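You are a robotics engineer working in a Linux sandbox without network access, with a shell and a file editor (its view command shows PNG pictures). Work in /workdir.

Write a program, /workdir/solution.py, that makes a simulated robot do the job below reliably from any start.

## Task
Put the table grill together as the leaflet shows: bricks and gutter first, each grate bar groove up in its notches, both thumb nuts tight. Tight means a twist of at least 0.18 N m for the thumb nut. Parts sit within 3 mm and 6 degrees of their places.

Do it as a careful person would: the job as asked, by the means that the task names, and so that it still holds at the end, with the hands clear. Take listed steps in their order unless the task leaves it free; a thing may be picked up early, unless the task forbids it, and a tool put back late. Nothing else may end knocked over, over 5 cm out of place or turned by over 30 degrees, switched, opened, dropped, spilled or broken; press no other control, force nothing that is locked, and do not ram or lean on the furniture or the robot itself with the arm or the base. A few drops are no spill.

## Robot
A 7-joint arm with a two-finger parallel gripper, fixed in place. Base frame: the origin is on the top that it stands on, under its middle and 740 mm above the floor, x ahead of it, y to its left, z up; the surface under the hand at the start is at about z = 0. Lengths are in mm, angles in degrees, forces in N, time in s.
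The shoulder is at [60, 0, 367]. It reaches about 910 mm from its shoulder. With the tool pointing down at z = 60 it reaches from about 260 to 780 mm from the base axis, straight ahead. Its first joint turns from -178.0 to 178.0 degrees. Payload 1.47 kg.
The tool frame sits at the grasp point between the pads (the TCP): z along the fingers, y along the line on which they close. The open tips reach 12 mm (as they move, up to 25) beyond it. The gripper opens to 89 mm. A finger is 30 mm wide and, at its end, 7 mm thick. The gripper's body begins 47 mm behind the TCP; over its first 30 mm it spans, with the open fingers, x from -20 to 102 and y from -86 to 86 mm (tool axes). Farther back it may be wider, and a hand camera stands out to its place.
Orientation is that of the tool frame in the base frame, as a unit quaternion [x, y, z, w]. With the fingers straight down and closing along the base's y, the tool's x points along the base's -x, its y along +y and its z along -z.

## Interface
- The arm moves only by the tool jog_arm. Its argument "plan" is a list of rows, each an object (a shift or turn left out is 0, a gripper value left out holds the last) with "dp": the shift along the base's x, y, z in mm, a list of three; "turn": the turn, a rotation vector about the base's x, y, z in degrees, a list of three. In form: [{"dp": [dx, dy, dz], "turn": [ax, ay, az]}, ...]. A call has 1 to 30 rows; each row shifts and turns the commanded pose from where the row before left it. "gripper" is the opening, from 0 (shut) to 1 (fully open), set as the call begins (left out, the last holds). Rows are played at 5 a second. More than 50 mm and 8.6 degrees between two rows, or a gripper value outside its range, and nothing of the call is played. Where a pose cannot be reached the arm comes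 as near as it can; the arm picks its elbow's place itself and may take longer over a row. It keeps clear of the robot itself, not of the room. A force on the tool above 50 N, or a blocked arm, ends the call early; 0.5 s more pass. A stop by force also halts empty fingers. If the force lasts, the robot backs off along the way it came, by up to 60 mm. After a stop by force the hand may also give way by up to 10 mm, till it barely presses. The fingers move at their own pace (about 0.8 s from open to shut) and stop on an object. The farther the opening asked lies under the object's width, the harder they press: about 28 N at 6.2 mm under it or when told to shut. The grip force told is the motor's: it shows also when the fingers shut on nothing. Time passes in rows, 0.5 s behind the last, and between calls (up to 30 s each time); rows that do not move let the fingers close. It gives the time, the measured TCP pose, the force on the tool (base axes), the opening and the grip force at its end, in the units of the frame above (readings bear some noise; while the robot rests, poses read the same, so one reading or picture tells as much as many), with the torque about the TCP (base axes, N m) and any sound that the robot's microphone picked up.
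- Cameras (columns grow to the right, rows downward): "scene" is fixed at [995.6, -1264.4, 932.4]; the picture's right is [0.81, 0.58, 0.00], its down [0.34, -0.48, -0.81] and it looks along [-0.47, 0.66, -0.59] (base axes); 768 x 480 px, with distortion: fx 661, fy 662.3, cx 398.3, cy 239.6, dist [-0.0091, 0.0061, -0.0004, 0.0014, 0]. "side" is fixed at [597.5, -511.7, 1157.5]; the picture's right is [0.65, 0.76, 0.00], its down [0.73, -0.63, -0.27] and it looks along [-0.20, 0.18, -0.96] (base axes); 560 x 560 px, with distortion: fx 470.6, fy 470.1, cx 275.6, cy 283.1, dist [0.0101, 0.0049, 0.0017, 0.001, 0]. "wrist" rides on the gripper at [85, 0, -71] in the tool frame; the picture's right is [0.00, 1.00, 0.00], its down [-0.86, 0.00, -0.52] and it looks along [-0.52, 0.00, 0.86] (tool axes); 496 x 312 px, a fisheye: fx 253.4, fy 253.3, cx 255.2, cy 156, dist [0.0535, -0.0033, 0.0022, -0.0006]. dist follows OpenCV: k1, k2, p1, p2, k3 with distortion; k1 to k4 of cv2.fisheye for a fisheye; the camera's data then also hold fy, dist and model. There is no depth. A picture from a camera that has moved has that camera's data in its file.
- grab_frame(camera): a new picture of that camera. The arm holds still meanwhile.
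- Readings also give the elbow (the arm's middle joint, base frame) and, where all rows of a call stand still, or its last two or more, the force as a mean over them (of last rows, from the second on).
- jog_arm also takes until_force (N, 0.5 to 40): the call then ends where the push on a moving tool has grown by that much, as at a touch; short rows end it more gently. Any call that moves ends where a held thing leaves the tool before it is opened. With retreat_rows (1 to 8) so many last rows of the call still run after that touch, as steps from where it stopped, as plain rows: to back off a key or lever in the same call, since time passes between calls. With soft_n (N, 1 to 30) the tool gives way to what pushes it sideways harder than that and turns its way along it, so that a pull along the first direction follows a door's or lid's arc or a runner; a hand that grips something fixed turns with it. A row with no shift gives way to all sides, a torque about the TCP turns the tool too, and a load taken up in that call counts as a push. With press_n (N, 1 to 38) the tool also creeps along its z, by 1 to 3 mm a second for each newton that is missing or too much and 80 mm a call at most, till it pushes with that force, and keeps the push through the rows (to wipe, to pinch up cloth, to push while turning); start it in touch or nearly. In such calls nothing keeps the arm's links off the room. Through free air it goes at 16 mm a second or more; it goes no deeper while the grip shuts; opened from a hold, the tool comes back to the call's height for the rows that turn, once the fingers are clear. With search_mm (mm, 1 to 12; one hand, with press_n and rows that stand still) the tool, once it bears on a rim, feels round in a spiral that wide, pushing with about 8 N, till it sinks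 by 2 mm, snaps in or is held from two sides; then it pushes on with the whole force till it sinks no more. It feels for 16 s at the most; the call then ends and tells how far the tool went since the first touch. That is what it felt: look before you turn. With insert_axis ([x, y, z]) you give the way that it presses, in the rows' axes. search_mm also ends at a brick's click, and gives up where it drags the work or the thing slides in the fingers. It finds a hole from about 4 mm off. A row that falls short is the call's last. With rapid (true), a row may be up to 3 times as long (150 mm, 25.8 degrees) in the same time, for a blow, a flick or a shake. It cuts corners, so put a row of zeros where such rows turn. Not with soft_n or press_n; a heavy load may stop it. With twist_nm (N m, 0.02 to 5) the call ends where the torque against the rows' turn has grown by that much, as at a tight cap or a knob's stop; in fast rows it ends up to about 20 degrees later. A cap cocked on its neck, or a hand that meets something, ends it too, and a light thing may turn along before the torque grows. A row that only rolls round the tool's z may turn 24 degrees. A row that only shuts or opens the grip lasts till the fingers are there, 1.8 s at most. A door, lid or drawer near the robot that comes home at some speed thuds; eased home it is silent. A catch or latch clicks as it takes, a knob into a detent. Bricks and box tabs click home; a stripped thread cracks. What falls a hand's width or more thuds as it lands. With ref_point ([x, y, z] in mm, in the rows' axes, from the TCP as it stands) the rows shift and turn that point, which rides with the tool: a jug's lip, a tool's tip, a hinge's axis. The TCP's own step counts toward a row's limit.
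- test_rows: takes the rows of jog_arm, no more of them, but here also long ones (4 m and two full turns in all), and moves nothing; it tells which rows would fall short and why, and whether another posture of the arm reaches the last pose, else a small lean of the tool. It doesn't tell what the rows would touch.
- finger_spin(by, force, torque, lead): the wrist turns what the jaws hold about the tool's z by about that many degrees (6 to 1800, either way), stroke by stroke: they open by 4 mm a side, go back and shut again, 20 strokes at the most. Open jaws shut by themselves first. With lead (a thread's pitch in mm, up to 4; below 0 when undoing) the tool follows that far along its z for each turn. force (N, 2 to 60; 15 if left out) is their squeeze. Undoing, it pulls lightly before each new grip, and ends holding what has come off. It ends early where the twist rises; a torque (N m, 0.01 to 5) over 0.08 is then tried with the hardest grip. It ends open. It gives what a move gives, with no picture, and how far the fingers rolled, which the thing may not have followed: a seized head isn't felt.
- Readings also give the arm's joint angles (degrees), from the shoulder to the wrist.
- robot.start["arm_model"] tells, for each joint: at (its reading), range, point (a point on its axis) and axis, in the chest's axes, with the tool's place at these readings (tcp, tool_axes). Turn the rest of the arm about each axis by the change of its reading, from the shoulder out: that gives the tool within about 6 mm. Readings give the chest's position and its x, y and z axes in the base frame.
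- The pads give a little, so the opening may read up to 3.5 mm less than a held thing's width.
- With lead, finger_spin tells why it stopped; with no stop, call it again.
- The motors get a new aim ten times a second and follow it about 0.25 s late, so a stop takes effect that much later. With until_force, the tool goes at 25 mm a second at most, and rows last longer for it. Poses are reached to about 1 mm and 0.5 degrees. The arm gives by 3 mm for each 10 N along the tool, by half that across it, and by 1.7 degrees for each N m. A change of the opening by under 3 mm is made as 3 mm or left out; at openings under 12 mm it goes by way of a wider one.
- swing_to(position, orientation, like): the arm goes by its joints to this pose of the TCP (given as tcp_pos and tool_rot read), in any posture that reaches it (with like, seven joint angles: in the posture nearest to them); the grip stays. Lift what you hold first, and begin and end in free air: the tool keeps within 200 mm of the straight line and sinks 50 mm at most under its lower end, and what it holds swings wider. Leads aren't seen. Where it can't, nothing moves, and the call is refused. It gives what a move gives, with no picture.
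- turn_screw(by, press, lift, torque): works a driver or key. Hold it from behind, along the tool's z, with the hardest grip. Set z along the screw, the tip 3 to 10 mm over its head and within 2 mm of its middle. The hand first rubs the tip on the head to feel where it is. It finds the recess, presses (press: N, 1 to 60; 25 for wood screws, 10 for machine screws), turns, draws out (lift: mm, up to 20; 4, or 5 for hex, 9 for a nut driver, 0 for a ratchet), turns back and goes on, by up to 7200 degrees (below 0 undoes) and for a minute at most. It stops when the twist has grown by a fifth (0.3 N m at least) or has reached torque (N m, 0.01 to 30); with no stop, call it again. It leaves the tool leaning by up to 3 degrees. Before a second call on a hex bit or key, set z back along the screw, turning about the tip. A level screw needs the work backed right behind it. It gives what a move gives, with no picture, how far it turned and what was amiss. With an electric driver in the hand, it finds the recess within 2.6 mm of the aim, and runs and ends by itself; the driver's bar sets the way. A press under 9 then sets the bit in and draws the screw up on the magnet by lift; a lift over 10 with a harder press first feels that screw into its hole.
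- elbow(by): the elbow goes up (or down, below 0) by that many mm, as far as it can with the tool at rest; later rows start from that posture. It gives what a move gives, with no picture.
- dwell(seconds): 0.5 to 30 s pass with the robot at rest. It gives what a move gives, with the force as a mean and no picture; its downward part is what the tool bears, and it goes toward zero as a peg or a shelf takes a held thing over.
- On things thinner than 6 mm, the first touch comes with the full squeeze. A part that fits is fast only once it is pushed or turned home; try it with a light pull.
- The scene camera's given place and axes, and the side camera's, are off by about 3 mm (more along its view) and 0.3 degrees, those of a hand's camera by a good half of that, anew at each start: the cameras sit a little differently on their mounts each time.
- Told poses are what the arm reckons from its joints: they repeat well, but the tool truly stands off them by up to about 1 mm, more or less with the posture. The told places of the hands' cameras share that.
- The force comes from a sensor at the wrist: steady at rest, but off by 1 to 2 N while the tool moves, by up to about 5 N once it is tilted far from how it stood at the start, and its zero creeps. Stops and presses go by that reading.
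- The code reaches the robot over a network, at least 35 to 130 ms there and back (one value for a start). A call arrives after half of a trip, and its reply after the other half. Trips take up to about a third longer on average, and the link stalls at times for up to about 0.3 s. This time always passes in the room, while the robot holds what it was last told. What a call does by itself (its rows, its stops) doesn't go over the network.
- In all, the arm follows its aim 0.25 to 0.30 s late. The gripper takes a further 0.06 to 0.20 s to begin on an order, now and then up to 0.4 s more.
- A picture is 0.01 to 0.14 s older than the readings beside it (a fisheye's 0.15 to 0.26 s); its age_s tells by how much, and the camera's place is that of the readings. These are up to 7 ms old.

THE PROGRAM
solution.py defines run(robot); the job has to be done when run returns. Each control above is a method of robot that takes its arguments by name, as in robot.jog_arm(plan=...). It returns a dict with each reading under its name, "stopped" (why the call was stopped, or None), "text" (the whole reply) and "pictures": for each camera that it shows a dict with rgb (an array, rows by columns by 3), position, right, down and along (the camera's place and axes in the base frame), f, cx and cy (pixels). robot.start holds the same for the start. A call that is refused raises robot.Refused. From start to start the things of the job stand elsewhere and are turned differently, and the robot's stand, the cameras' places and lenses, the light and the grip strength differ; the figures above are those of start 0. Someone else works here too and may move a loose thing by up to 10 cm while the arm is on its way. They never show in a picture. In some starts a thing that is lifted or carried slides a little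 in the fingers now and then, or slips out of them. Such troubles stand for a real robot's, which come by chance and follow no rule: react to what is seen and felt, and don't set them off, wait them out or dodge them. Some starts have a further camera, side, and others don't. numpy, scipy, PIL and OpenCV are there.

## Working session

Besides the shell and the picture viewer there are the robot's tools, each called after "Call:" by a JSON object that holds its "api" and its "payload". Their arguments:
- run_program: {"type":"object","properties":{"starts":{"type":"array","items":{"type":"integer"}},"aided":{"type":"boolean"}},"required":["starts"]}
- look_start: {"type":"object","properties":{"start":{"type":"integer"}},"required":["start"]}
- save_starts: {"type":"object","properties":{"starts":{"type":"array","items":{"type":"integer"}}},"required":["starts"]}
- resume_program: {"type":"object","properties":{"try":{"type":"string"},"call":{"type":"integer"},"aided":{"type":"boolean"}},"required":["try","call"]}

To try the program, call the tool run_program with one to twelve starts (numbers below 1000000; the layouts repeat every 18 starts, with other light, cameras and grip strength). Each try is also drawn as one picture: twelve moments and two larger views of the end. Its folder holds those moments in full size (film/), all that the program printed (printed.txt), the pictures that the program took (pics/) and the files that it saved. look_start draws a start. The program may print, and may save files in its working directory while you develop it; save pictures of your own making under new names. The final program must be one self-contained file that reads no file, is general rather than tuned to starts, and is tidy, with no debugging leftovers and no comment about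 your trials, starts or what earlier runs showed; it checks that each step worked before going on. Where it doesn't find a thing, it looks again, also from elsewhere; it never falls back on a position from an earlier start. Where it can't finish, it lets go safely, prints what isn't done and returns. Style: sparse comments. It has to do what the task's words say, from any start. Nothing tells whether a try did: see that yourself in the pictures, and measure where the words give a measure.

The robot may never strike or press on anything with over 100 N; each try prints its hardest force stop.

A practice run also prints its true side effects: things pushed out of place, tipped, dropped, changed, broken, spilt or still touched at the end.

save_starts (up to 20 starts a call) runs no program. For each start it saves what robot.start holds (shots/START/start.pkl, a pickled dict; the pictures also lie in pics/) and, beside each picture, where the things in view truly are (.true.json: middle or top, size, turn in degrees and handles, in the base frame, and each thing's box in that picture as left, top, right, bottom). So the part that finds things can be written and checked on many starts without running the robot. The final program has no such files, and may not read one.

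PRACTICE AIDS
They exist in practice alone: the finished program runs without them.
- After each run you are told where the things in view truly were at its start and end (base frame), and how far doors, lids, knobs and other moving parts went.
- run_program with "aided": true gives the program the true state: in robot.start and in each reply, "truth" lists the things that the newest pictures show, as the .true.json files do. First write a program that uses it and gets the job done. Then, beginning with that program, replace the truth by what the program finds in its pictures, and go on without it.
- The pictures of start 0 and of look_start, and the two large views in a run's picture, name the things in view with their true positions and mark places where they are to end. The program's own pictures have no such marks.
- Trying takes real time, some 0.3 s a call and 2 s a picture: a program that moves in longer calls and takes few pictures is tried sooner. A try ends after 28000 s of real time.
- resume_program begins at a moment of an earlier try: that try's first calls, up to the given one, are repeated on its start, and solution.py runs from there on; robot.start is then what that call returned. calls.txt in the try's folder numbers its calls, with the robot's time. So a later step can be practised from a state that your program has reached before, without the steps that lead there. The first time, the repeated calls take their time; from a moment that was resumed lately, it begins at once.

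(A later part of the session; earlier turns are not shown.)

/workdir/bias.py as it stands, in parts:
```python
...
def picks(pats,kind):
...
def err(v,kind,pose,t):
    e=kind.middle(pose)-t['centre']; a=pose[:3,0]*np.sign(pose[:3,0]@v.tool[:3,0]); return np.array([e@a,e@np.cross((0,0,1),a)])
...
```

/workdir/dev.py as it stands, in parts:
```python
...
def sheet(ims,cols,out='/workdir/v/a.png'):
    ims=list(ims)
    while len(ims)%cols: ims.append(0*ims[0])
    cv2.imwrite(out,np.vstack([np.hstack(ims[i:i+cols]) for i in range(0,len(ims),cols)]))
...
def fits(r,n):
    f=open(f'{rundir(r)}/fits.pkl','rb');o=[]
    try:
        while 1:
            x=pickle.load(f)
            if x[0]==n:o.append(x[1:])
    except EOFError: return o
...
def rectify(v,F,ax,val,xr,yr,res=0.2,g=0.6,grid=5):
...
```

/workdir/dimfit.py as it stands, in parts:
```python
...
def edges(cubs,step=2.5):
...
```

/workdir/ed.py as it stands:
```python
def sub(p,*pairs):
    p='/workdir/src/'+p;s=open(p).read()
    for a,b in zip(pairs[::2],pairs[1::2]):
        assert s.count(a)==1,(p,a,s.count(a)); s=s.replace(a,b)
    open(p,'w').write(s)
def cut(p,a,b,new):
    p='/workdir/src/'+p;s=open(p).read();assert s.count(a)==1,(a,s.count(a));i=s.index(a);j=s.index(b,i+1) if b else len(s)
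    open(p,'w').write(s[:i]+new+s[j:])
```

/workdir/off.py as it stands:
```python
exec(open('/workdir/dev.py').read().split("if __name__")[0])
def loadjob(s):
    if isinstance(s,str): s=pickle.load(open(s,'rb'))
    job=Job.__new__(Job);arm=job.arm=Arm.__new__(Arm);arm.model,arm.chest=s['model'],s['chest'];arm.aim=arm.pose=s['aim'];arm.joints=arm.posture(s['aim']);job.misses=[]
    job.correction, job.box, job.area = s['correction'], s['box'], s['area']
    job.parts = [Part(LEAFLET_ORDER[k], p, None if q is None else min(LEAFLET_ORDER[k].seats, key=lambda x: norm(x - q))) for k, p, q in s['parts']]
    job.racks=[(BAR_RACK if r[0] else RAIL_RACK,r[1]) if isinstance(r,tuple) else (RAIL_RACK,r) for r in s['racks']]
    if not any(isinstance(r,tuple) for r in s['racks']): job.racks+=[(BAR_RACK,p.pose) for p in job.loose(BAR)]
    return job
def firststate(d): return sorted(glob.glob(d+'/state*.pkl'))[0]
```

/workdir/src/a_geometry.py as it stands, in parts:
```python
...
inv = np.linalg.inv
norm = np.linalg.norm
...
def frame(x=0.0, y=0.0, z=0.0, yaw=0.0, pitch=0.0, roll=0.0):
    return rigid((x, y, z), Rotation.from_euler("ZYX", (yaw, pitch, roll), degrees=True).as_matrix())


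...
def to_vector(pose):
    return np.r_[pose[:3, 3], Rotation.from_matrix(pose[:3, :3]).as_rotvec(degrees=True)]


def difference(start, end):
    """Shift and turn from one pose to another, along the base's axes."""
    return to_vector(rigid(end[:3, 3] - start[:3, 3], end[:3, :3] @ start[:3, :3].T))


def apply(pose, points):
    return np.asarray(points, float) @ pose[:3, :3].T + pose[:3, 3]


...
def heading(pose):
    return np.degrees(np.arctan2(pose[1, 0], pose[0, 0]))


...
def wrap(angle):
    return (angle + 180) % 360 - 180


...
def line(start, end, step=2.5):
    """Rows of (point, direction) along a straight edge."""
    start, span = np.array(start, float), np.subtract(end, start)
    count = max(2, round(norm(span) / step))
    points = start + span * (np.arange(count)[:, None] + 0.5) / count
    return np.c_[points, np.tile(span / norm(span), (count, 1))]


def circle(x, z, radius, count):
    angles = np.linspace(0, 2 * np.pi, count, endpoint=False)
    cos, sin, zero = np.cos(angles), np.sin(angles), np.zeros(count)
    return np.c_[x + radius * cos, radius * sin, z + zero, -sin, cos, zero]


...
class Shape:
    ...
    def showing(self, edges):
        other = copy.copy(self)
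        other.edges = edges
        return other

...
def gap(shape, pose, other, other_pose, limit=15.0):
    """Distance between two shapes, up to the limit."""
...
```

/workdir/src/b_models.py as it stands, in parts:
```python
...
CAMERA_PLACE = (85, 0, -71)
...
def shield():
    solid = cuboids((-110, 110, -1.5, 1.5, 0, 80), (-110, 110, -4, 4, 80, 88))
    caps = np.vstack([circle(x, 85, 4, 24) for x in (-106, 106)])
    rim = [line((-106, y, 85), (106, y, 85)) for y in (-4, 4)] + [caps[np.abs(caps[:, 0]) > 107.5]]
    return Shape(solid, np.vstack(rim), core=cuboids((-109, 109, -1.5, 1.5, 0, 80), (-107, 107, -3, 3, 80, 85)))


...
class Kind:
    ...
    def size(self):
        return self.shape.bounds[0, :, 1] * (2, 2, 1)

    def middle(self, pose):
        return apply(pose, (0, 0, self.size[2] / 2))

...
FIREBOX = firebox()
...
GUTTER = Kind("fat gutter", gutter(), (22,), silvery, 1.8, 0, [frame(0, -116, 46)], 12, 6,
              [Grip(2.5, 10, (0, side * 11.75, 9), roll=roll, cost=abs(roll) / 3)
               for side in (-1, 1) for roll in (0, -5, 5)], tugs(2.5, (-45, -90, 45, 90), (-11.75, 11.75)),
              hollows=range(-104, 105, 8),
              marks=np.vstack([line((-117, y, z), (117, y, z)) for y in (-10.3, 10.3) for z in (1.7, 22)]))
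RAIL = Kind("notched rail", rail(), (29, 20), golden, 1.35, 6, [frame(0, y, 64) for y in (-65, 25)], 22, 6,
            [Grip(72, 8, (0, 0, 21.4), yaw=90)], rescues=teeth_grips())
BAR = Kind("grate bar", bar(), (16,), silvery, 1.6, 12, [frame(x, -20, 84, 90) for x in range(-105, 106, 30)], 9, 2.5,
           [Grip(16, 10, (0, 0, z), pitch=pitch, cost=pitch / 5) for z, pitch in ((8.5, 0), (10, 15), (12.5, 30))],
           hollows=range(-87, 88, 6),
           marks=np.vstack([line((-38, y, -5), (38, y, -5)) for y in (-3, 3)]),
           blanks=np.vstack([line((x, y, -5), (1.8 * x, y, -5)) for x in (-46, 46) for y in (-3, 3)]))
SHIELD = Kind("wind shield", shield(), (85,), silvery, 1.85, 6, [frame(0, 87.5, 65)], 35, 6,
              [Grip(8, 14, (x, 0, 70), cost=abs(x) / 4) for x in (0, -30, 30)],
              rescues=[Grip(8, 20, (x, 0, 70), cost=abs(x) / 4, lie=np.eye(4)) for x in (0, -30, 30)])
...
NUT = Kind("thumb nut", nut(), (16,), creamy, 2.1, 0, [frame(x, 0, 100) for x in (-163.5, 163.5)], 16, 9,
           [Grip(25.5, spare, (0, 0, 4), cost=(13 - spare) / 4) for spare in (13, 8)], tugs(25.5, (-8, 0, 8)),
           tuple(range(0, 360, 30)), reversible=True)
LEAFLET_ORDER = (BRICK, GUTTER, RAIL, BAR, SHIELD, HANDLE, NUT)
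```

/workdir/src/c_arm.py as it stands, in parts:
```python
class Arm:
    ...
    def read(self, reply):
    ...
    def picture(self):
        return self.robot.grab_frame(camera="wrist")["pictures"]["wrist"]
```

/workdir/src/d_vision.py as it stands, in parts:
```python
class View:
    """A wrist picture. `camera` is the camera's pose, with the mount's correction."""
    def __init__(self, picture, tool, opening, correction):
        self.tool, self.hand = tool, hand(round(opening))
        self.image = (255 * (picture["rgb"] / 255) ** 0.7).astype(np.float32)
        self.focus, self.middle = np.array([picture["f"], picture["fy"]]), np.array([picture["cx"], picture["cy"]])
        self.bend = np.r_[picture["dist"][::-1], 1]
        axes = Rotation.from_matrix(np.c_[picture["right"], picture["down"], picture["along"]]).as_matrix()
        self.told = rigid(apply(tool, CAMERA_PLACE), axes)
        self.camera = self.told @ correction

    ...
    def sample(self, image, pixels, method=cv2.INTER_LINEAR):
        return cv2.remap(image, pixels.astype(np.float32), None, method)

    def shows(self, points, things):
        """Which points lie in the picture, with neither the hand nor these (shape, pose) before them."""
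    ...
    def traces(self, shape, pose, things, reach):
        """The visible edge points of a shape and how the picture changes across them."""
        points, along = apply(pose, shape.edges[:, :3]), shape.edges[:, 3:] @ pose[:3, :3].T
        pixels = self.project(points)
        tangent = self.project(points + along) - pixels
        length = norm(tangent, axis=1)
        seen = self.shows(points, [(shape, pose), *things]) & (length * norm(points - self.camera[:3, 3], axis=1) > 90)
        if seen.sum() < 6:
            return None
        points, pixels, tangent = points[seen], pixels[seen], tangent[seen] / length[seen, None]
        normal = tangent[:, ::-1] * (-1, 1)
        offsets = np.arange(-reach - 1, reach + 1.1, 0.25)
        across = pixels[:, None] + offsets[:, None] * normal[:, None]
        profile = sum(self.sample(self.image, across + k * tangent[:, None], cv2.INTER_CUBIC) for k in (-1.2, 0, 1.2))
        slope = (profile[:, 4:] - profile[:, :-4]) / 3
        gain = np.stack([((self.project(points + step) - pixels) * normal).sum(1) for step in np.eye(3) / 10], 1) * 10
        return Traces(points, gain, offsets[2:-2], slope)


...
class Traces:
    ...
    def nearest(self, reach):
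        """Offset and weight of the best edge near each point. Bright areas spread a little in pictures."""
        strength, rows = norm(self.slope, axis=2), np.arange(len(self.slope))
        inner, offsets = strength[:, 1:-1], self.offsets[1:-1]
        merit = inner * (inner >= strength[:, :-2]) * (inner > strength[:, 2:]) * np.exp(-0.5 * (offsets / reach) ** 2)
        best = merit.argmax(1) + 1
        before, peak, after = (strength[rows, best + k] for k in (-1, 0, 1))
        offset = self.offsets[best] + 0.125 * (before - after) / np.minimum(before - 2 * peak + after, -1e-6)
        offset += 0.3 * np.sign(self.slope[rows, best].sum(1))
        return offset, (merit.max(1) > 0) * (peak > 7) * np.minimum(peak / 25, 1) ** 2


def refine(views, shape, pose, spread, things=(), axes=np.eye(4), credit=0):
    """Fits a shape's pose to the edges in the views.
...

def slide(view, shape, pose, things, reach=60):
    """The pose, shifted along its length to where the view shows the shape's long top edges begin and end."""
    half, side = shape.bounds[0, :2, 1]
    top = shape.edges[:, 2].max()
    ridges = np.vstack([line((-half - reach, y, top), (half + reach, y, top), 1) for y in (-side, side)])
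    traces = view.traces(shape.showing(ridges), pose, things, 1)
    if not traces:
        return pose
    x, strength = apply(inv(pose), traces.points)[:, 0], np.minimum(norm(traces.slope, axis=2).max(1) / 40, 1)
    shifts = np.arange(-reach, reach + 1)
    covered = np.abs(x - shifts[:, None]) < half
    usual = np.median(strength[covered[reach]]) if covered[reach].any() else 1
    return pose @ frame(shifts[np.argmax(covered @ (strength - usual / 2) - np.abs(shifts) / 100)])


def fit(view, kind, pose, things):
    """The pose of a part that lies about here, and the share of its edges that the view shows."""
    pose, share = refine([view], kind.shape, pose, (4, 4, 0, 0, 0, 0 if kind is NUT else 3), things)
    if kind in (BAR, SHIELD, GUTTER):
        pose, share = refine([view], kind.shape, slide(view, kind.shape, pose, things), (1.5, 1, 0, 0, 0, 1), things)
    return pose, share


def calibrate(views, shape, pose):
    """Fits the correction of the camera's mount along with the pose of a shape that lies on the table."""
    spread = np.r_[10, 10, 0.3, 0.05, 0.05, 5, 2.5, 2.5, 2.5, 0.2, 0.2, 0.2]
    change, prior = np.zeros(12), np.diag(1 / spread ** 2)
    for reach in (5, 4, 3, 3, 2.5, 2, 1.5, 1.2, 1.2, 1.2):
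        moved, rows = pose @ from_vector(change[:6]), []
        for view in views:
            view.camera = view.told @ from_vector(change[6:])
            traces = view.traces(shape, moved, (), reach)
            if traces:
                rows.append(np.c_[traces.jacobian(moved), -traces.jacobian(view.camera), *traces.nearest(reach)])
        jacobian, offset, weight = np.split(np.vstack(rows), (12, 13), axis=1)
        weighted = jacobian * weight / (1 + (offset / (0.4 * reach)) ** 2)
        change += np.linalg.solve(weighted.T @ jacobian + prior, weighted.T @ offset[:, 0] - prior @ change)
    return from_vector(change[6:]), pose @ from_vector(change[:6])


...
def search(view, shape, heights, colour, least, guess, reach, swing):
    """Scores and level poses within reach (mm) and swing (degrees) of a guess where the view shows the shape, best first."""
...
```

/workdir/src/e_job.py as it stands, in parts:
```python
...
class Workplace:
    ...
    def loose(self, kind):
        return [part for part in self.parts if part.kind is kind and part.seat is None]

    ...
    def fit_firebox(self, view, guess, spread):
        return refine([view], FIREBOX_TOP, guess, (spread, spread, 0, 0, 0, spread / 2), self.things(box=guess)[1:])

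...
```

```bash
cd /workdir; cat > bench.py <<'EOF'
"""Offline accuracy of the fits against the truth, starting near it."""
import os,sys
os.environ['OMP_NUM_THREADS']=os.environ['OPENBLAS_NUM_THREADS']='1'
exec(open('/workdir/off.py').read())
import collections
cv2.setNumThreads(1)
exec(sys.argv[1] if len(sys.argv)>1 else '')
KINDS={k.name:k for k in LEAFLET_ORDER}
def load(d,n,corr):
    D=pickle.load(open(f'{d}/view{n:04d}.pkl','rb')); v=View(D['pic'],D['pose'],D['w'],corr); v.D=D; return v
def tpose(kind,t,z): return frame(*t['centre'][:2],z,t['yaw']+(90 if kind is BAR and z<30 else 0))
def one(d):
    out=collections.defaultdict(list); rng=np.random.default_rng(0)
    L=[l for l in open(d+'/log.txt') if not l.startswith('    #')]
    views=[load(d,n,np.eye(4)) for n in (3,6,9,12)]
    s=pickle.load(open(firststate(d),'rb'))
    corr,box=calibrate(views,FIREBOX,s['box']@frame(1,-1,0,0.5))
    t=[t for t in views[0].D['truth'] if 'firebox' in t['name']][0]
    out['cal'].append(np.r_[to_vector(corr),apply(box,(0,-20,0))[:2]-t['centre'][:2],wrap(heading(box)-t['yaw']),min(refine([e],FIREBOX,box,(1,1,0,0,0,.5))[1] for e in views)])
    for i,l in enumerate(L[:-3]):
        if not l.startswith('  LOOK'): continue
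        n=int(l.split()[1]); j=i+1
        while L[j].startswith('  TRUE'): j+=1
        nxt=[x for x in L[j:j+8]]
        if n<15: continue
        if L[j].startswith('  search') and 'box' not in L[j]:
            tag='pick' if L[i-1].startswith('  plan') else 'survey'
            if tag=='survey' and n>27: continue
            names={L[i-1][7:].split(' grip')[0]} if tag=='pick' else {k for k in KINDS for x in L[j:j+next((a for a,y in enumerate(L[j:]) if y.startswith('  LOOK')),0)] if x.startswith('  search '+k)}
        elif len(nxt)>1 and nxt[1].startswith('  THERE'): tag='close'; names={nxt[1][8:].rsplit(' ',1)[0]}
        elif len(nxt)>1 and nxt[1].startswith('  SEATED'): tag='seated'; names={nxt[0][9:].split(' share')[0]}
        elif len(nxt)>2 and nxt[1].startswith('  INHAND'): tag='box'; names=()
        else: continue
        v=load(d,n,corr); job=loadjob(v.D['state']) if v.D['state']['area'] is not None else None
        if job and norm(difference(job.box,box))>3: continue
        if tag=='box':
            job.box=box; part=max(job.loose(KINDS[nxt[1][9:].split(' 0 ')[0]]),key=lambda p:norm(p.pose[:2,3]))
            f=[x for x in fits(d,n) if x[0]==part.kind.name]; part.pose=f[0][2]
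            p,sh=job.fit_firebox(v,box,0.5); out['box '+part.kind.name].append(np.r_[to_vector(inv(box)@p)[[0,1,5]],sh]); continue
        for name in names:
            kind=KINDS.get(name)
            T=[t for t in v.D['truth'] or () if name in t['name'] and t['tilt']<3 and (t['centre'][2]>kind.rest+kind.size[2]/2+8)==(tag=='seated')]
            if tag!='survey':
                T=sorted(T,key=lambda t:norm(np.array(t['centre'][:2])-fits(d,n)[0][1][:2,3]) if fits(d,n) else 0)[:1]
            for t in T:
                z=kind.seats[0][2,3] if tag=='seated' else kind.rest
                if tag!='seated' and abs(t['centre'][2]-kind.rest-(6 if kind is BAR else kind.size[2]/2))>2: continue
                p=tpose(kind,t,z)
                if kind is BAR and tag=='seated': p=p@frame(yaw=90)
                if norm(p[:2,3]-v.camera[:2,3])>220: continue
                things=[(FIREBOX,box)]+([(q.kind.shape,q.pose if q.seat is None else box@q.seat) for q in job.parts if norm(q.pose[:3,3]-p[:3,3])>15 and (q.seat is not None or tag!='seated')] if job else [])
                if tag in('pick','survey'): q,sh=fit(v,kind,p@frame(*rng.uniform(-1.5,1.5,2),0,rng.uniform(-.7,.7)),things)
                else: q,sh=refine([v],kind.shape,p@frame(*rng.uniform(-.5,.5,2)),(2,2,0,0,0,1),things,credit=20*(tag=='close'))
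                a=p[:3,0]*np.sign(p[:3,0]@v.tool[:3,0]+.01); e=q[:3,3]-p[:3,3]
                out[tag+' '+name].append(np.r_[e@a,e@np.cross((0,0,1),a),wrap(heading(q)-heading(p)),sh])
    return out
if __name__=='__main__':
    import multiprocessing as mp
    ds=[d for p in os.environ.get('RUNS','025,028,030').split(',') for d in sorted(glob.glob(f'/workdir/runs/{p}*')) if glob.glob(d+'/state*.pkl') and os.path.exists(d+'/view0012.pkl')]
    A=collections.defaultdict(list)
    for o in mp.Pool(2).map(one,ds,1):
        for k,v in o.items(): A[k]+=v
    pickle.dump(dict(A),open('/workdir/bench.pkl','wb'))
    for k in sorted(A):
        X=np.array(A[k]); print(f'{k:22} {len(X):3}','mean',X[:,:-1].mean(0),'sd',X[:,:-1].std(0),'max %.1f'%np.abs(X[:,:2]).max(),'share',np.percentile(X[:,-1],(0,5,50)))
EOF
time python bench.py
```

```text
box fat gutter          18 mean [ 0.11  0.23 -0.08] sd [0.31 0.47 0.09] max 0.8 share [0.56 0.59 0.8 ]
box firebrick           68 mean [ 0.11  0.05 -0.02] sd [0.25 0.21 0.05] max 0.7 share [0.61 0.64 0.79]
box grate bar          112 mean [-0.01  0.02 -0.01] sd [0.27 0.22 0.05] max 0.7 share [0.58 0.64 0.8 ]
box handle              19 mean [ 0.05  0.01 -0.05] sd [0.38 0.38 0.1 ] max 0.9 share [0.29 0.39 0.76]
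box notched rail        28 mean [-0.07 -0.02  0.02] sd [0.26 0.27 0.04] max 0.5 share [0.62 0.67 0.78]
box thumb nut           17 mean [ 0.1   0.13 -0.04] sd [0.33 0.44 0.05] max 0.9 share [0.68 0.74 0.81]
box wind shield         16 mean [-0.29  0.16  0.04] sd [0.22 0.21 0.05] max 0.7 share [0.51 0.52 0.64]
cal                     26 mean [ 0.82 -0.32  0.79 -0.04  0.09 -0.02 -0.16 -0.56 -0.18] sd [1.06 1.   1.92 0.09 0.12 0.16 0.5  1.04 0.33] max 2.7 share [0.67 0.68 0.78]
close fat gutter        15 mean [ 0.18 -0.17 -0.19] sd [0.35 0.53 0.36] max 1.1 share [0.62 0.75 0.93]
close firebrick         88 mean [-0.44  0.11 -0.01] sd [0.74 0.65 0.28] max 3.3 share [0.35 0.47 0.89]
close grate bar         80 mean [ 0.1  -0.07  0.21] sd [0.77 0.81 0.17] max 2.1 share [0.64 0.84 0.93]
close notched rail      40 mean [ 0.05  0.18 -0.09] sd [0.75 1.   0.31] max 2.8 share [0.22 0.32 0.7 ]
close wind shield       13 mean [-2.04  0.47 -0.11] sd [0.8  0.41 0.34] max 3.4 share [0.53 0.56 0.72]
pick fat gutter         49 mean [ 0.69 -0.28 -0.12] sd [1.11 0.4  0.23] max 3.2 share [0.03 0.13 0.78]
pick firebrick          93 mean [-0.16  0.32  0.06] sd [0.95 0.74 0.32] max 3.3 share [0.33 0.69 0.97]
pick grate bar         137 mean [ 0.81 -0.1   0.26] sd [3.25 0.85 0.21] max 20.6 share [0.01 0.41 0.82]
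pick notched rail       41 mean [-0.26  0.38 -0.1 ] sd [0.74 0.62 0.28] max 2.7 share [0.63 0.65 0.76]
pick wind shield        37 mean [-0.63 -0.83  0.32] sd [0.98 1.   0.36] max 3.9 share [0.01 0.01 0.55]
seated fat gutter       16 mean [ 0.18 -0.16 -0.16] sd [0.65 0.6  0.3 ] max 1.5 share [0.02 0.34 0.87]
seated firebrick        68 mean [-0.02  0.13 -0.09] sd [0.63 0.55 0.31] max 2.0 share [0.34 0.68 0.98]
seated grate bar       112 mean [-0.02  0.08 -0.17] sd [0.65 0.62 0.32] max 1.7 share [0.36 0.66 0.87]
seated notched rail     28 mean [-0.13  0.01 -0.12] sd [0.53 0.52 0.31] max 1.1 share [0.62 0.66 0.75]
seated wind shield      11 mean [-0.44  0.26 -0.22] sd [0.57 0.86 0.4 ] max 1.7 share [0.01 0.02 0.77]
survey fat gutter       33 mean [ 0.3   0.01 -0.11] sd [1.26 0.52 0.22] max 3.5 share [0.44 0.53 0.7 ]
survey firebrick        78 mean [ 0.19 -0.15  0.02] sd [1.   0.77 0.33] max 3.3 share [0.56 0.7  0.96]
survey grate bar       208 mean [0.3  0.23 0.22] sd [1.21 0.98 0.23] max 4.2 share [0.37 0.53 0.72]
survey notched rail     52 mean [ 0.41 -0.11 -0.14] sd [0.94 0.6  0.26] max 3.3 share [0.53 0.64 0.76]
survey wind shield      29 mean [-0.53  0.37 -0.11] sd [1.21 0.81 0.26] max 2.8 share [0.46 0.48 0.61]
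real	1m32.196s
user	2m55.549s
sys	0m2.820s
```

```bash
cd /workdir; cp bench.pkl bench_old.pkl; cp -r src src_old031; cat > t.py <<'EOF'
from ed import *
sub('d_vision.py','''        self.image = (255 * (picture["rgb"] / 255) ** 0.7).astype(np.float32)
''','''        self.image = (255 * (picture["rgb"] / 255) ** 0.7).astype(np.float32)
        self.light = ((picture["rgb"] / 255) ** 2.2).astype(np.float32)  # blur doesn't shift the edges in this one
''','''        profile = sum(self.sample(self.image, across + k * tangent[:, None], cv2.INTER_CUBIC) for k in (-1.2, 0, 1.2))
        slope = (profile[:, 4:] - profile[:, :-4]) / 3
''','''        profile = np.mean([self.sample(self.light, across + k * tangent[:, None], cv2.INTER_CUBIC)
                           for k in (-1.2, 0, 1.2)], 0)
        slope = 90 * (profile[:, 4:] - profile[:, :-4]) / (np.abs(profile.mean(1, keepdims=True)) + 0.001) ** 0.68
''','''        offset += 0.3 * np.sign(self.slope[rows, best].sum(1))
''','',''' Bright areas spread a little in pictures."""''','"""')
EOF
python t.py; python bench.py
```

```text
box fat gutter          18 mean [ 0.03  0.06 -0.08] sd [0.3  0.43 0.08] max 0.9 share [0.5  0.54 0.75]
box firebrick           68 mean [ 0.19  0.09 -0.03] sd [0.27 0.22 0.04] max 0.9 share [0.56 0.61 0.75]
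box grate bar          112 mean [ 0.02  0.01 -0.02] sd [0.26 0.22 0.05] max 0.6 share [0.56 0.62 0.75]
box handle              19 mean [ 0.05  0.14 -0.04] sd [0.3  0.34 0.11] max 1.0 share [0.25 0.46 0.66]
box notched rail        28 mean [-0.08  0.02  0.02] sd [0.24 0.26 0.06] max 0.5 share [0.44 0.6  0.74]
box thumb nut           17 mean [ 0.11  0.14 -0.05] sd [0.31 0.36 0.06] max 0.9 share [0.55 0.57 0.74]
box wind shield         16 mean [-0.18  0.19 -0.  ] sd [0.25 0.2  0.07] max 0.8 share [0.37 0.41 0.53]
cal                     26 mean [ 0.87 -0.34  0.91 -0.03  0.09 -0.04 -0.11 -0.64 -0.16] sd [1.15 0.98 1.99 0.08 0.12 0.15 0.52 1.07 0.32] max 2.8 share [0.58 0.61 0.73]
close fat gutter        15 mean [ 0.2  -0.35 -0.14] sd [0.35 0.52 0.33] max 1.1 share [0.65 0.67 0.78]
close firebrick         88 mean [-0.53  0.1   0.02] sd [0.84 0.62 0.31] max 3.4 share [0.37 0.53 0.85]
close grate bar         80 mean [ 0.19 -0.04  0.23] sd [0.78 0.83 0.16] max 2.2 share [0.8  0.87 0.94]
close notched rail      40 mean [ 0.07  0.38 -0.04] sd [0.69 1.08 0.35] max 2.6 share [0.2  0.24 0.65]
close wind shield       13 mean [-1.73  0.21  0.01] sd [0.65 0.57 0.41] max 2.9 share [0.42 0.42 0.68]
pick fat gutter         49 mean [ 0.43 -0.19 -0.11] sd [1.05 0.43 0.27] max 2.9 share [0.02 0.03 0.72]
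pick firebrick          93 mean [-0.16  0.33  0.09] sd [0.96 0.74 0.32] max 3.5 share [0.33 0.69 0.98]
pick grate bar         137 mean [1.   0.02 0.25] sd [3.54 0.81 0.2 ] max 21.4 share [0.01 0.44 0.85]
pick notched rail       41 mean [-0.29  0.42 -0.1 ] sd [0.73 0.57 0.29] max 2.7 share [0.54 0.55 0.71]
pick wind shield        37 mean [-0.59 -1.08  0.34] sd [1.08 1.06 0.44] max 4.0 share [0.01 0.01 0.45]
seated fat gutter       16 mean [ 0.05 -0.25 -0.08] sd [0.67 0.64 0.31] max 2.0 share [0.01 0.02 0.87]
seated firebrick        68 mean [-0.07  0.07  0.02] sd [0.7  0.55 0.25] max 2.2 share [0.34 0.52 0.82]
seated grate bar       112 mean [ 0.03  0.03 -0.17] sd [0.83 0.59 0.32] max 2.4 share [0.37 0.67 0.87]
seated notched rail     28 mean [-0.16 -0.01 -0.12] sd [0.6  0.5  0.34] max 1.2 share [0.5  0.52 0.68]
seated wind shield      11 mean [-0.63  0.11 -0.13] sd [0.5  0.74 0.54] max 1.6 share [0.01 0.01 0.58]
survey fat gutter       33 mean [ 0.15  0.05 -0.1 ] sd [1.14 0.55 0.25] max 3.4 share [0.38 0.45 0.67]
survey firebrick        78 mean [ 0.28 -0.22  0.03] sd [0.99 0.77 0.35] max 3.4 share [0.48 0.67 0.93]
survey grate bar       208 mean [0.34 0.29 0.25] sd [1.15 0.92 0.21] max 4.0 share [0.46 0.57 0.74]
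survey notched rail     52 mean [ 0.42 -0.39 -0.14] sd [0.93 0.64 0.31] max 3.4 share [0.56 0.59 0.72]
survey wind shield      29 mean [-0.54  0.16 -0.24] sd [1.09 0.9  0.4 ] max 2.6 share [0.41 0.45 0.64]
```

```bash
cd /workdir; cp src_old031/d_vision.py src/d_vision.py; export RUNS=028,030,025_start3[4589],025_start40; python bench.py | grep -E "bar|gutter|shield" | grep -v "^box"; cat > v1.py <<'EOF'
def top(shape): 
    e=shape.edges; shape.edges=e[e[:,2]>8]
top(BAR.shape); top(GUTTER.shape)
caps = np.vstack([circle(x, 85, 3.2, 20) for x in (-106, 106)])
SHIELD.shape.edges=np.vstack([line((-106, y, 85), (106, y, 85)) for y in (-3.2, 3.2)] + [caps[np.abs(caps[:, 0]) > 107]])
import inspect
src=open('/workdir/src/d_vision.py').read(); src=src[src.index('def slide('):src.index('def fit(')].replace('/ 40','/ 22').replace('half, side = shape.bounds[0, :2, 1]','half, side = shape.edges[:, :2].max(0)')
exec(src)
EOF
echo; python bench.py "exec(open('/workdir/v1.py').read())" | grep -E "bar|gutter|shield" | grep -v "^box"
```

```text
close fat gutter        15 mean [ 0.18 -0.17 -0.19] sd [0.35 0.53 0.36] max 1.1 share [0.62 0.75 0.93]
close grate bar         80 mean [ 0.1  -0.07  0.21] sd [0.77 0.81 0.17] max 2.1 share [0.64 0.84 0.93]
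close wind shield       13 mean [-2.04  0.47 -0.11] sd [0.8  0.41 0.34] max 3.4 share [0.53 0.56 0.72]
pick fat gutter         23 mean [ 0.21 -0.24 -0.12] sd [0.96 0.47 0.27] max 2.9 share [0.6  0.65 0.86]
pick grate bar         114 mean [ 0.25 -0.09  0.24] sd [1.71 0.87 0.2 ] max 16.8 share [0.16 0.58 0.84]
pick wind shield        21 mean [-0.8  -1.19  0.3 ] sd [0.94 1.   0.39] max 3.9 share [0.01 0.54 0.66]
seated fat gutter       13 mean [ 0.28 -0.19 -0.09] sd [0.61 0.65 0.28] max 1.5 share [0.44 0.57 0.92]
seated grate bar        96 mean [-0.02  0.07 -0.15] sd [0.63 0.63 0.34] max 1.7 share [0.36 0.66 0.87]
seated wind shield      11 mean [-0.44  0.26 -0.22] sd [0.57 0.86 0.4 ] max 1.7 share [0.01 0.02 0.77]
survey fat gutter       24 mean [ 0.23 -0.03 -0.09] sd [1.23 0.51 0.23] max 3.5 share [0.44 0.54 0.75]
survey grate bar       152 mean [0.22 0.11 0.24] sd [1.07 0.98 0.2 ] max 4.2 share [0.37 0.53 0.74]
survey wind shield      20 mean [-0.64  0.4  -0.14] sd [1.06 0.83 0.29] max 2.8 share [0.48 0.48 0.63]

close fat gutter        15 mean [ 0.15 -0.16 -0.18] sd [0.34 0.53 0.37] max 1.1 share [0.56 0.74 0.93]
close grate bar         80 mean [ 0.1  -0.07  0.21] sd [0.77 0.81 0.17] max 2.1 share [0.64 0.84 0.93]
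close wind shield       13 mean [-2.19  0.58 -0.12] sd [1.19 0.67 0.29] max 3.3 share [0.66 0.67 0.75]
pick fat gutter         23 mean [ 0.39 -0.26 -0.1 ] sd [0.85 0.52 0.27] max 3.1 share [0.52 0.76 0.92]
pick grate bar         114 mean [ 0.08 -0.09  0.24] sd [0.68 0.87 0.2 ] max 2.4 share [0.44 0.58 0.82]
pick wind shield        21 mean [-0.09 -0.57  0.14] sd [1.52 0.92 0.28] max 5.9 share [0.01 0.59 0.87]
seated fat gutter       13 mean [ 0.4  -0.18 -0.09] sd [0.54 0.64 0.29] max 1.5 share [0.44 0.57 0.94]
seated grate bar        96 mean [-0.    0.07 -0.15] sd [0.62 0.63 0.34] max 1.7 share [0.36 0.66 0.87]
seated wind shield      11 mean [-0.12 -0.2   0.09] sd [0.95 0.99 0.35] max 2.5 share [0.01 0.02 0.76]
survey fat gutter       24 mean [ 0.35 -0.13 -0.06] sd [1.18 0.55 0.23] max 3.6 share [0.58 0.63 0.81]
survey grate bar       152 mean [0.17 0.07 0.25] sd [1.07 0.87 0.19] max 3.9 share [0.43 0.54 0.75]
survey wind shield      20 mean [-0.16  0.57 -0.07] sd [1.12 0.56 0.25] max 2.4 share [0.49 0.52 0.8 ]
```

```bash
cd /workdir; rm -f v/a.png; cat > t2.py <<'EOF'
exec(open('/workdir/bias.py').read().split("if __name__")[0])
exec(open('/workdir/v1.py').read())
ims=[]
for name,n,v,job,part,t in picks(('025_start3[458]','028','030'),SHIELD):
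    p=frame(*t['centre'][:2],6,t['yaw']); q,sh=fit(v,SHIELD,p,[]); e=err(v,SHIELD,q,t); print(name,n,e,round(sh,2),t['tilt'])
    if p[:3,0]@v.tool[:3,0]<0: p=p@frame(yaw=180)
    if len(ims)<16:
        row=[]
        for x0 in (-125,95):
            im=rectify(v,p,'z',85,(x0,x0+30),(-14,14),res=0.125,g=1.2,grid=5); row.append(im)
        im=np.hstack(row); cv2.putText(im,f'{name[-7:]} {e.round(1)}',(20,14),0,0.5,(0,255,0),1); ims.append(im)
sheet(ims,4)
EOF
python t2.py
```

```text
025_start34 438 [-5.66  0.3 ] 0.01 1
025_start34 448 [-2.22  0.05] 0.59 1
025_start34 491 [-15.11   1.89] 0.1 2
025_start35 357 [-0.38 -0.78] 0.87 1
025_start35 367 [-0.73 -0.56] 0.82 1
025_start38 371 [0.03 0.08] 0.87 1
025_start38 459 [-0.23 -2.74] 0.87 2
025_start38 469 [-0.51 -2.61] 0.86 2
025_start38 566 [0.14 0.16] 0.9 2
028_start30 384 [ 0.91 -0.92] 0.87 0
030_start22 410 [ 0.48 -1.44] 0.78 1
030_start23 392 [ 0.44 -0.95] 0.87 1
030_start23 480 [ 0.8  -1.14] 0.87 0
030_start29 444 [-0.28  0.32] 0.87 1
030_start31 430 [ 0.93 -0.2 ] 0.87 1
030_start33 413 [-0.27 -0.16] 0.87 1
030_start36 701 [0.89 0.73] 0.87 1
030_start40 810 [ 0.77 -0.52] 0.68 1
030_start40 896 [ 0.48 -1.36] 0.87 0
030_start40 906 [ 0.69 -1.05] 0.91 0
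030_start40 992 [1.34 0.45] 0.87 2
030_start41 462 [0.76 0.42] 0.87 1
```

View /workdir/v/a.png

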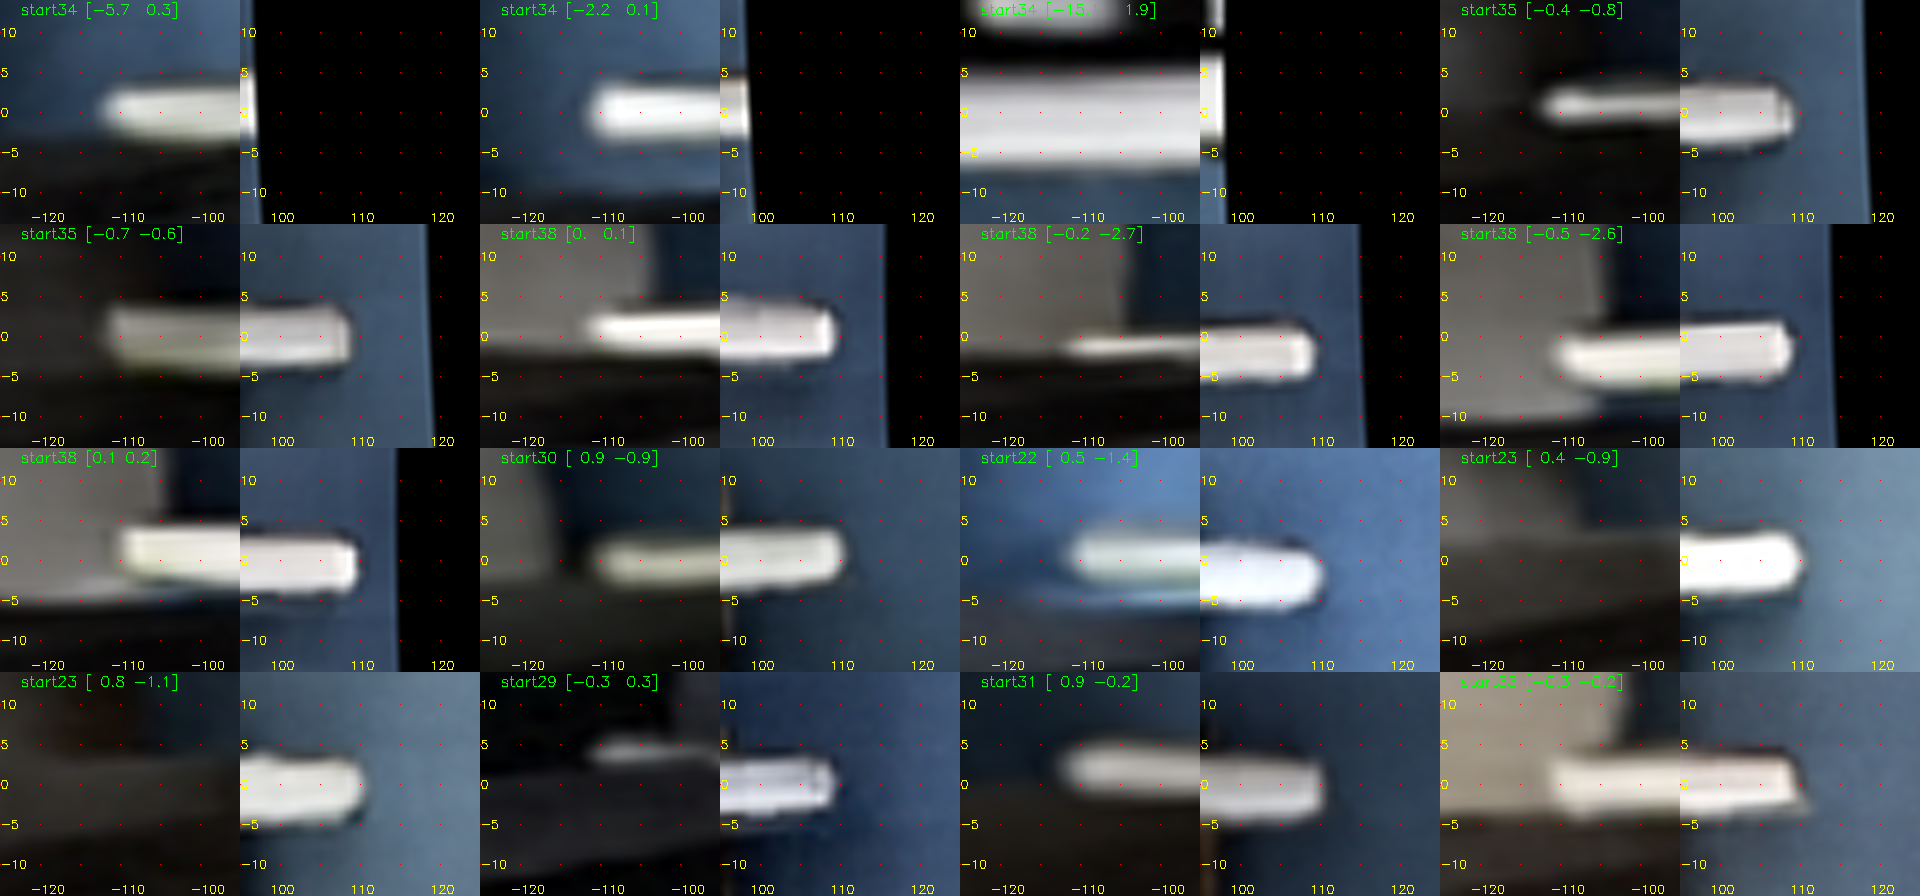

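```bash
cd /workdir; cat > t.py <<'EOF'
from ed import *
sub('b_models.py','''    caps = np.vstack([circle(x, 85, 4, 24) for x in (-106, 106)])
    rim = [line((-106, y, 85), (106, y, 85)) for y in (-4, 4)] + [caps[np.abs(caps[:, 0]) > 107.5]]
''','''    caps = np.vstack([circle(x, 85, 3.3, 20) for x in (-106.3, 106.3)])
    rim = [line((-106, y, 85), (106, y, 85)) for y in (-3.3, 3.3)] + [caps[np.abs(caps[:, 0]) > 107.5]]
''')
sub('d_vision.py','''    half, side = shape.bounds[0, :2, 1]
    top = shape.edges[:, 2].max()
''','''    half, side, top = shape.edges[:, :3].max(0)
''','.max(1) / 40, 1)','.max(1) / 22, 1)')
cut('d_vision.py','def fit(view','def calibrate','''def fit(view, kind, pose, things):
    """The pose of a part that lies about here, and the share of its edges that the view shows."""
    shape, shiny = kind.shape, kind.colour is silvery
    if shiny:
        shape = shape.showing(shape.edges[shape.edges[:, 2] > 8])  # the sides mirror the table
    pose, share = refine([view], shape, pose, (4, 4, 0, 0, 0, 0 if kind is NUT else 3), things)
    if shiny:
        pose, share = refine([view], shape, slide(view, shape, pose, things), (1.5, 1, 0, 0, 0, 1), things)
    return pose, share


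''')
EOF
python t.py; cat > ghosts.py <<'EOF'
import os,sys
os.environ['OMP_NUM_THREADS']=os.environ['OPENBLAS_NUM_THREADS']='1'
exec(open('/workdir/off.py').read()); cv2.setNumThreads(1)
import collections
def one(d):
    out=[]; s=firststate(d); job=loadjob(s); last=int(s[-8:-4])
    for n in range(15,last+1,3):
        if not os.path.exists(f'{d}/view{n:04d}.pkl'): continue
        D=pickle.load(open(f'{d}/view{n:04d}.pkl','rb')); v=View(D['pic'],D['pose'],D['w'],job.correction)
        for kind in (BAR,GUTTER,SHIELD,RAIL):
            guess=frame(*apply(v.tool@frame(*CAMERA_PLACE),(-150,0,250))[:2],kind.rest,90*(kind is BAR))
            T=[t for t in D['truth'] if kind.name in t['name']]
            others=[x for x in job.things() if x[0] is not kind.shape]
            for score,p in search(v,kind.shape,kind.levels,kind.colour,kind.merit-1.15,guess,230,30 if n<=27 else 90):
                if any(gap(kind.shape,p,*t)<-3 for t in others): continue
                q,sh=fit(v,kind,p,others[:1]+others[-1:]); e=min([norm(kind.middle(q)[:2]-t['centre'][:2]) for t in T],default=999)
                if e>6 and any(gap(kind.shape,q,*t)<-1 for t in job.things()): continue
                out.append((kind.name,e<6,round(float(score),2),round(float(sh),2),d[-11:],n,q[:2,3].round().tolist(),round(norm(q[:2,3]-v.camera[:2,3]))))
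    return out
if __name__=='__main__':
    import multiprocessing as mp
    ds=[d for p in sys.argv[1].split(',') for d in sorted(glob.glob(f'/workdir/runs/{p}*')) if glob.glob(d+'/state*.pkl') and os.path.exists(d+'/view0012.pkl')]
    A=sum(mp.Pool(2).map(one,ds,1),[]); pickle.dump(A,open('/workdir/ghosts.pkl','wb'))
    for kind in (BAR,GUTTER,SHIELD,RAIL):
        best={}
        for a in A:
            if a[0]==kind.name and a[1] and a[5]<=27:
                k=(a[4],round(a[6][0]/18),round(a[6][1]/18)) if kind is BAR else (a[4],round(a[6][1]/22)) if kind is RAIL else a[4]
                if k not in best or a[2]+a[3]>best[k][2]+best[k][3]: best[k]=a
        print(kind.name,kind.merit,len(best),'true low',[a[2:6] for a in sorted(best.values(),key=lambda a:a[2]+a[3])[:5]])
        print('   ghosts',[a[2:7] for a in sorted((a for a in A if a[0]==kind.name and not a[1]),key=lambda a:-a[2]-a[3])[:6]])
EOF
time python ghosts.py 025,028_start32,030
```

```text
grate bar 1.6 183 true low [(0.68, 0.15, '030_start31', 15), (0.7, 0.14, '025_start35', 15), (0.81, 0.27, '025_start41', 15), (0.99, 0.24, '025_start33', 15), (0.84, 0.42, '025_start34', 15)]
   ghosts [(1.24, 0.27, '025_start34', 33, [358.0, 48.0]), (1.03, 0.48, '025_start34', 33, [261.0, 136.0]), (1.28, 0.21, '030_start36', 33, [322.0, 29.0]), (0.87, 0.53, '030_start36', 24, [536.0, 80.0]), (0.85, 0.52, '025_start34', 24, [99.0, -541.0]), (0.61, 0.76, '025_start37', 36, [315.0, 84.0])]
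fat gutter 1.8 21 true low [(1.24, 0.75, '025_start40', 21), (1.19, 0.8, '030_start29', 21), (1.19, 0.83, '025_start35', 21), (1.22, 0.84, '025_start34', 21), (1.23, 0.88, '030_start23', 21)]
   ghosts [(0.68, 0.81, '025_start38', 24, [224.0, 157.0]), (1.04, 0.22, '025_start34', 33, [240.0, 147.0]), (0.84, 0.41, '030_start31', 42, [461.0, -627.0]), (0.84, 0.4, '025_start34', 42, [186.0, -643.0]), (0.7, 0.52, '025_start36', 45, [269.0, -649.0]), (0.74, 0.46, '030_start33', 21, [287.0, -17.0])]
wind shield 1.85 21 true low [(1.29, 0.71, '030_start41', 21), (1.17, 0.88, '025_start37', 24), (1.35, 0.81, '030_start23', 21), (1.38, 0.81, '030_start40', 21), (1.66, 0.61, '025_start36', 21)]
   ghosts [(1.09, 0.62, '030_start31', 42, [442.0, -629.0]), (1.06, 0.62, '025_start31', 42, [443.0, -629.0]), (1.0, 0.68, '030_start31', 42, [469.0, -628.0]), (1.02, 0.56, '025_start31', 42, [470.0, -628.0]), (0.97, 0.58, '025_start41', 21, [330.0, 66.0]), (0.97, 0.53, '030_start23', 21, [330.0, 65.0])]
notched rail 1.35 55 true low [(0.28, 0.44, '025_start32', 18), (0.27, 0.48, '028_start32', 18), (0.46, 0.38, '030_start36', 21), (0.53, 0.37, '025_start31', 24), (0.4, 0.5, '030_start29', 21)]
   ghosts [(0.63, 0.45, '028_start32', 24, [270.0, -54.0]), (0.61, 0.45, '030_start36', 24, [314.0, -52.0]), (0.57, 0.47, '025_start36', 24, [318.0, -6.0]), (0.62, 0.41, '025_start36', 33, [314.0, -52.0]), (0.59, 0.4, '025_start36', 24, [314.0, -51.0]), (0.51, 0.47, '025_start41', 24, [311.0, -56.0])]
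real	5m32.423s
user	10m48.965s
sys	0m6.990s
```

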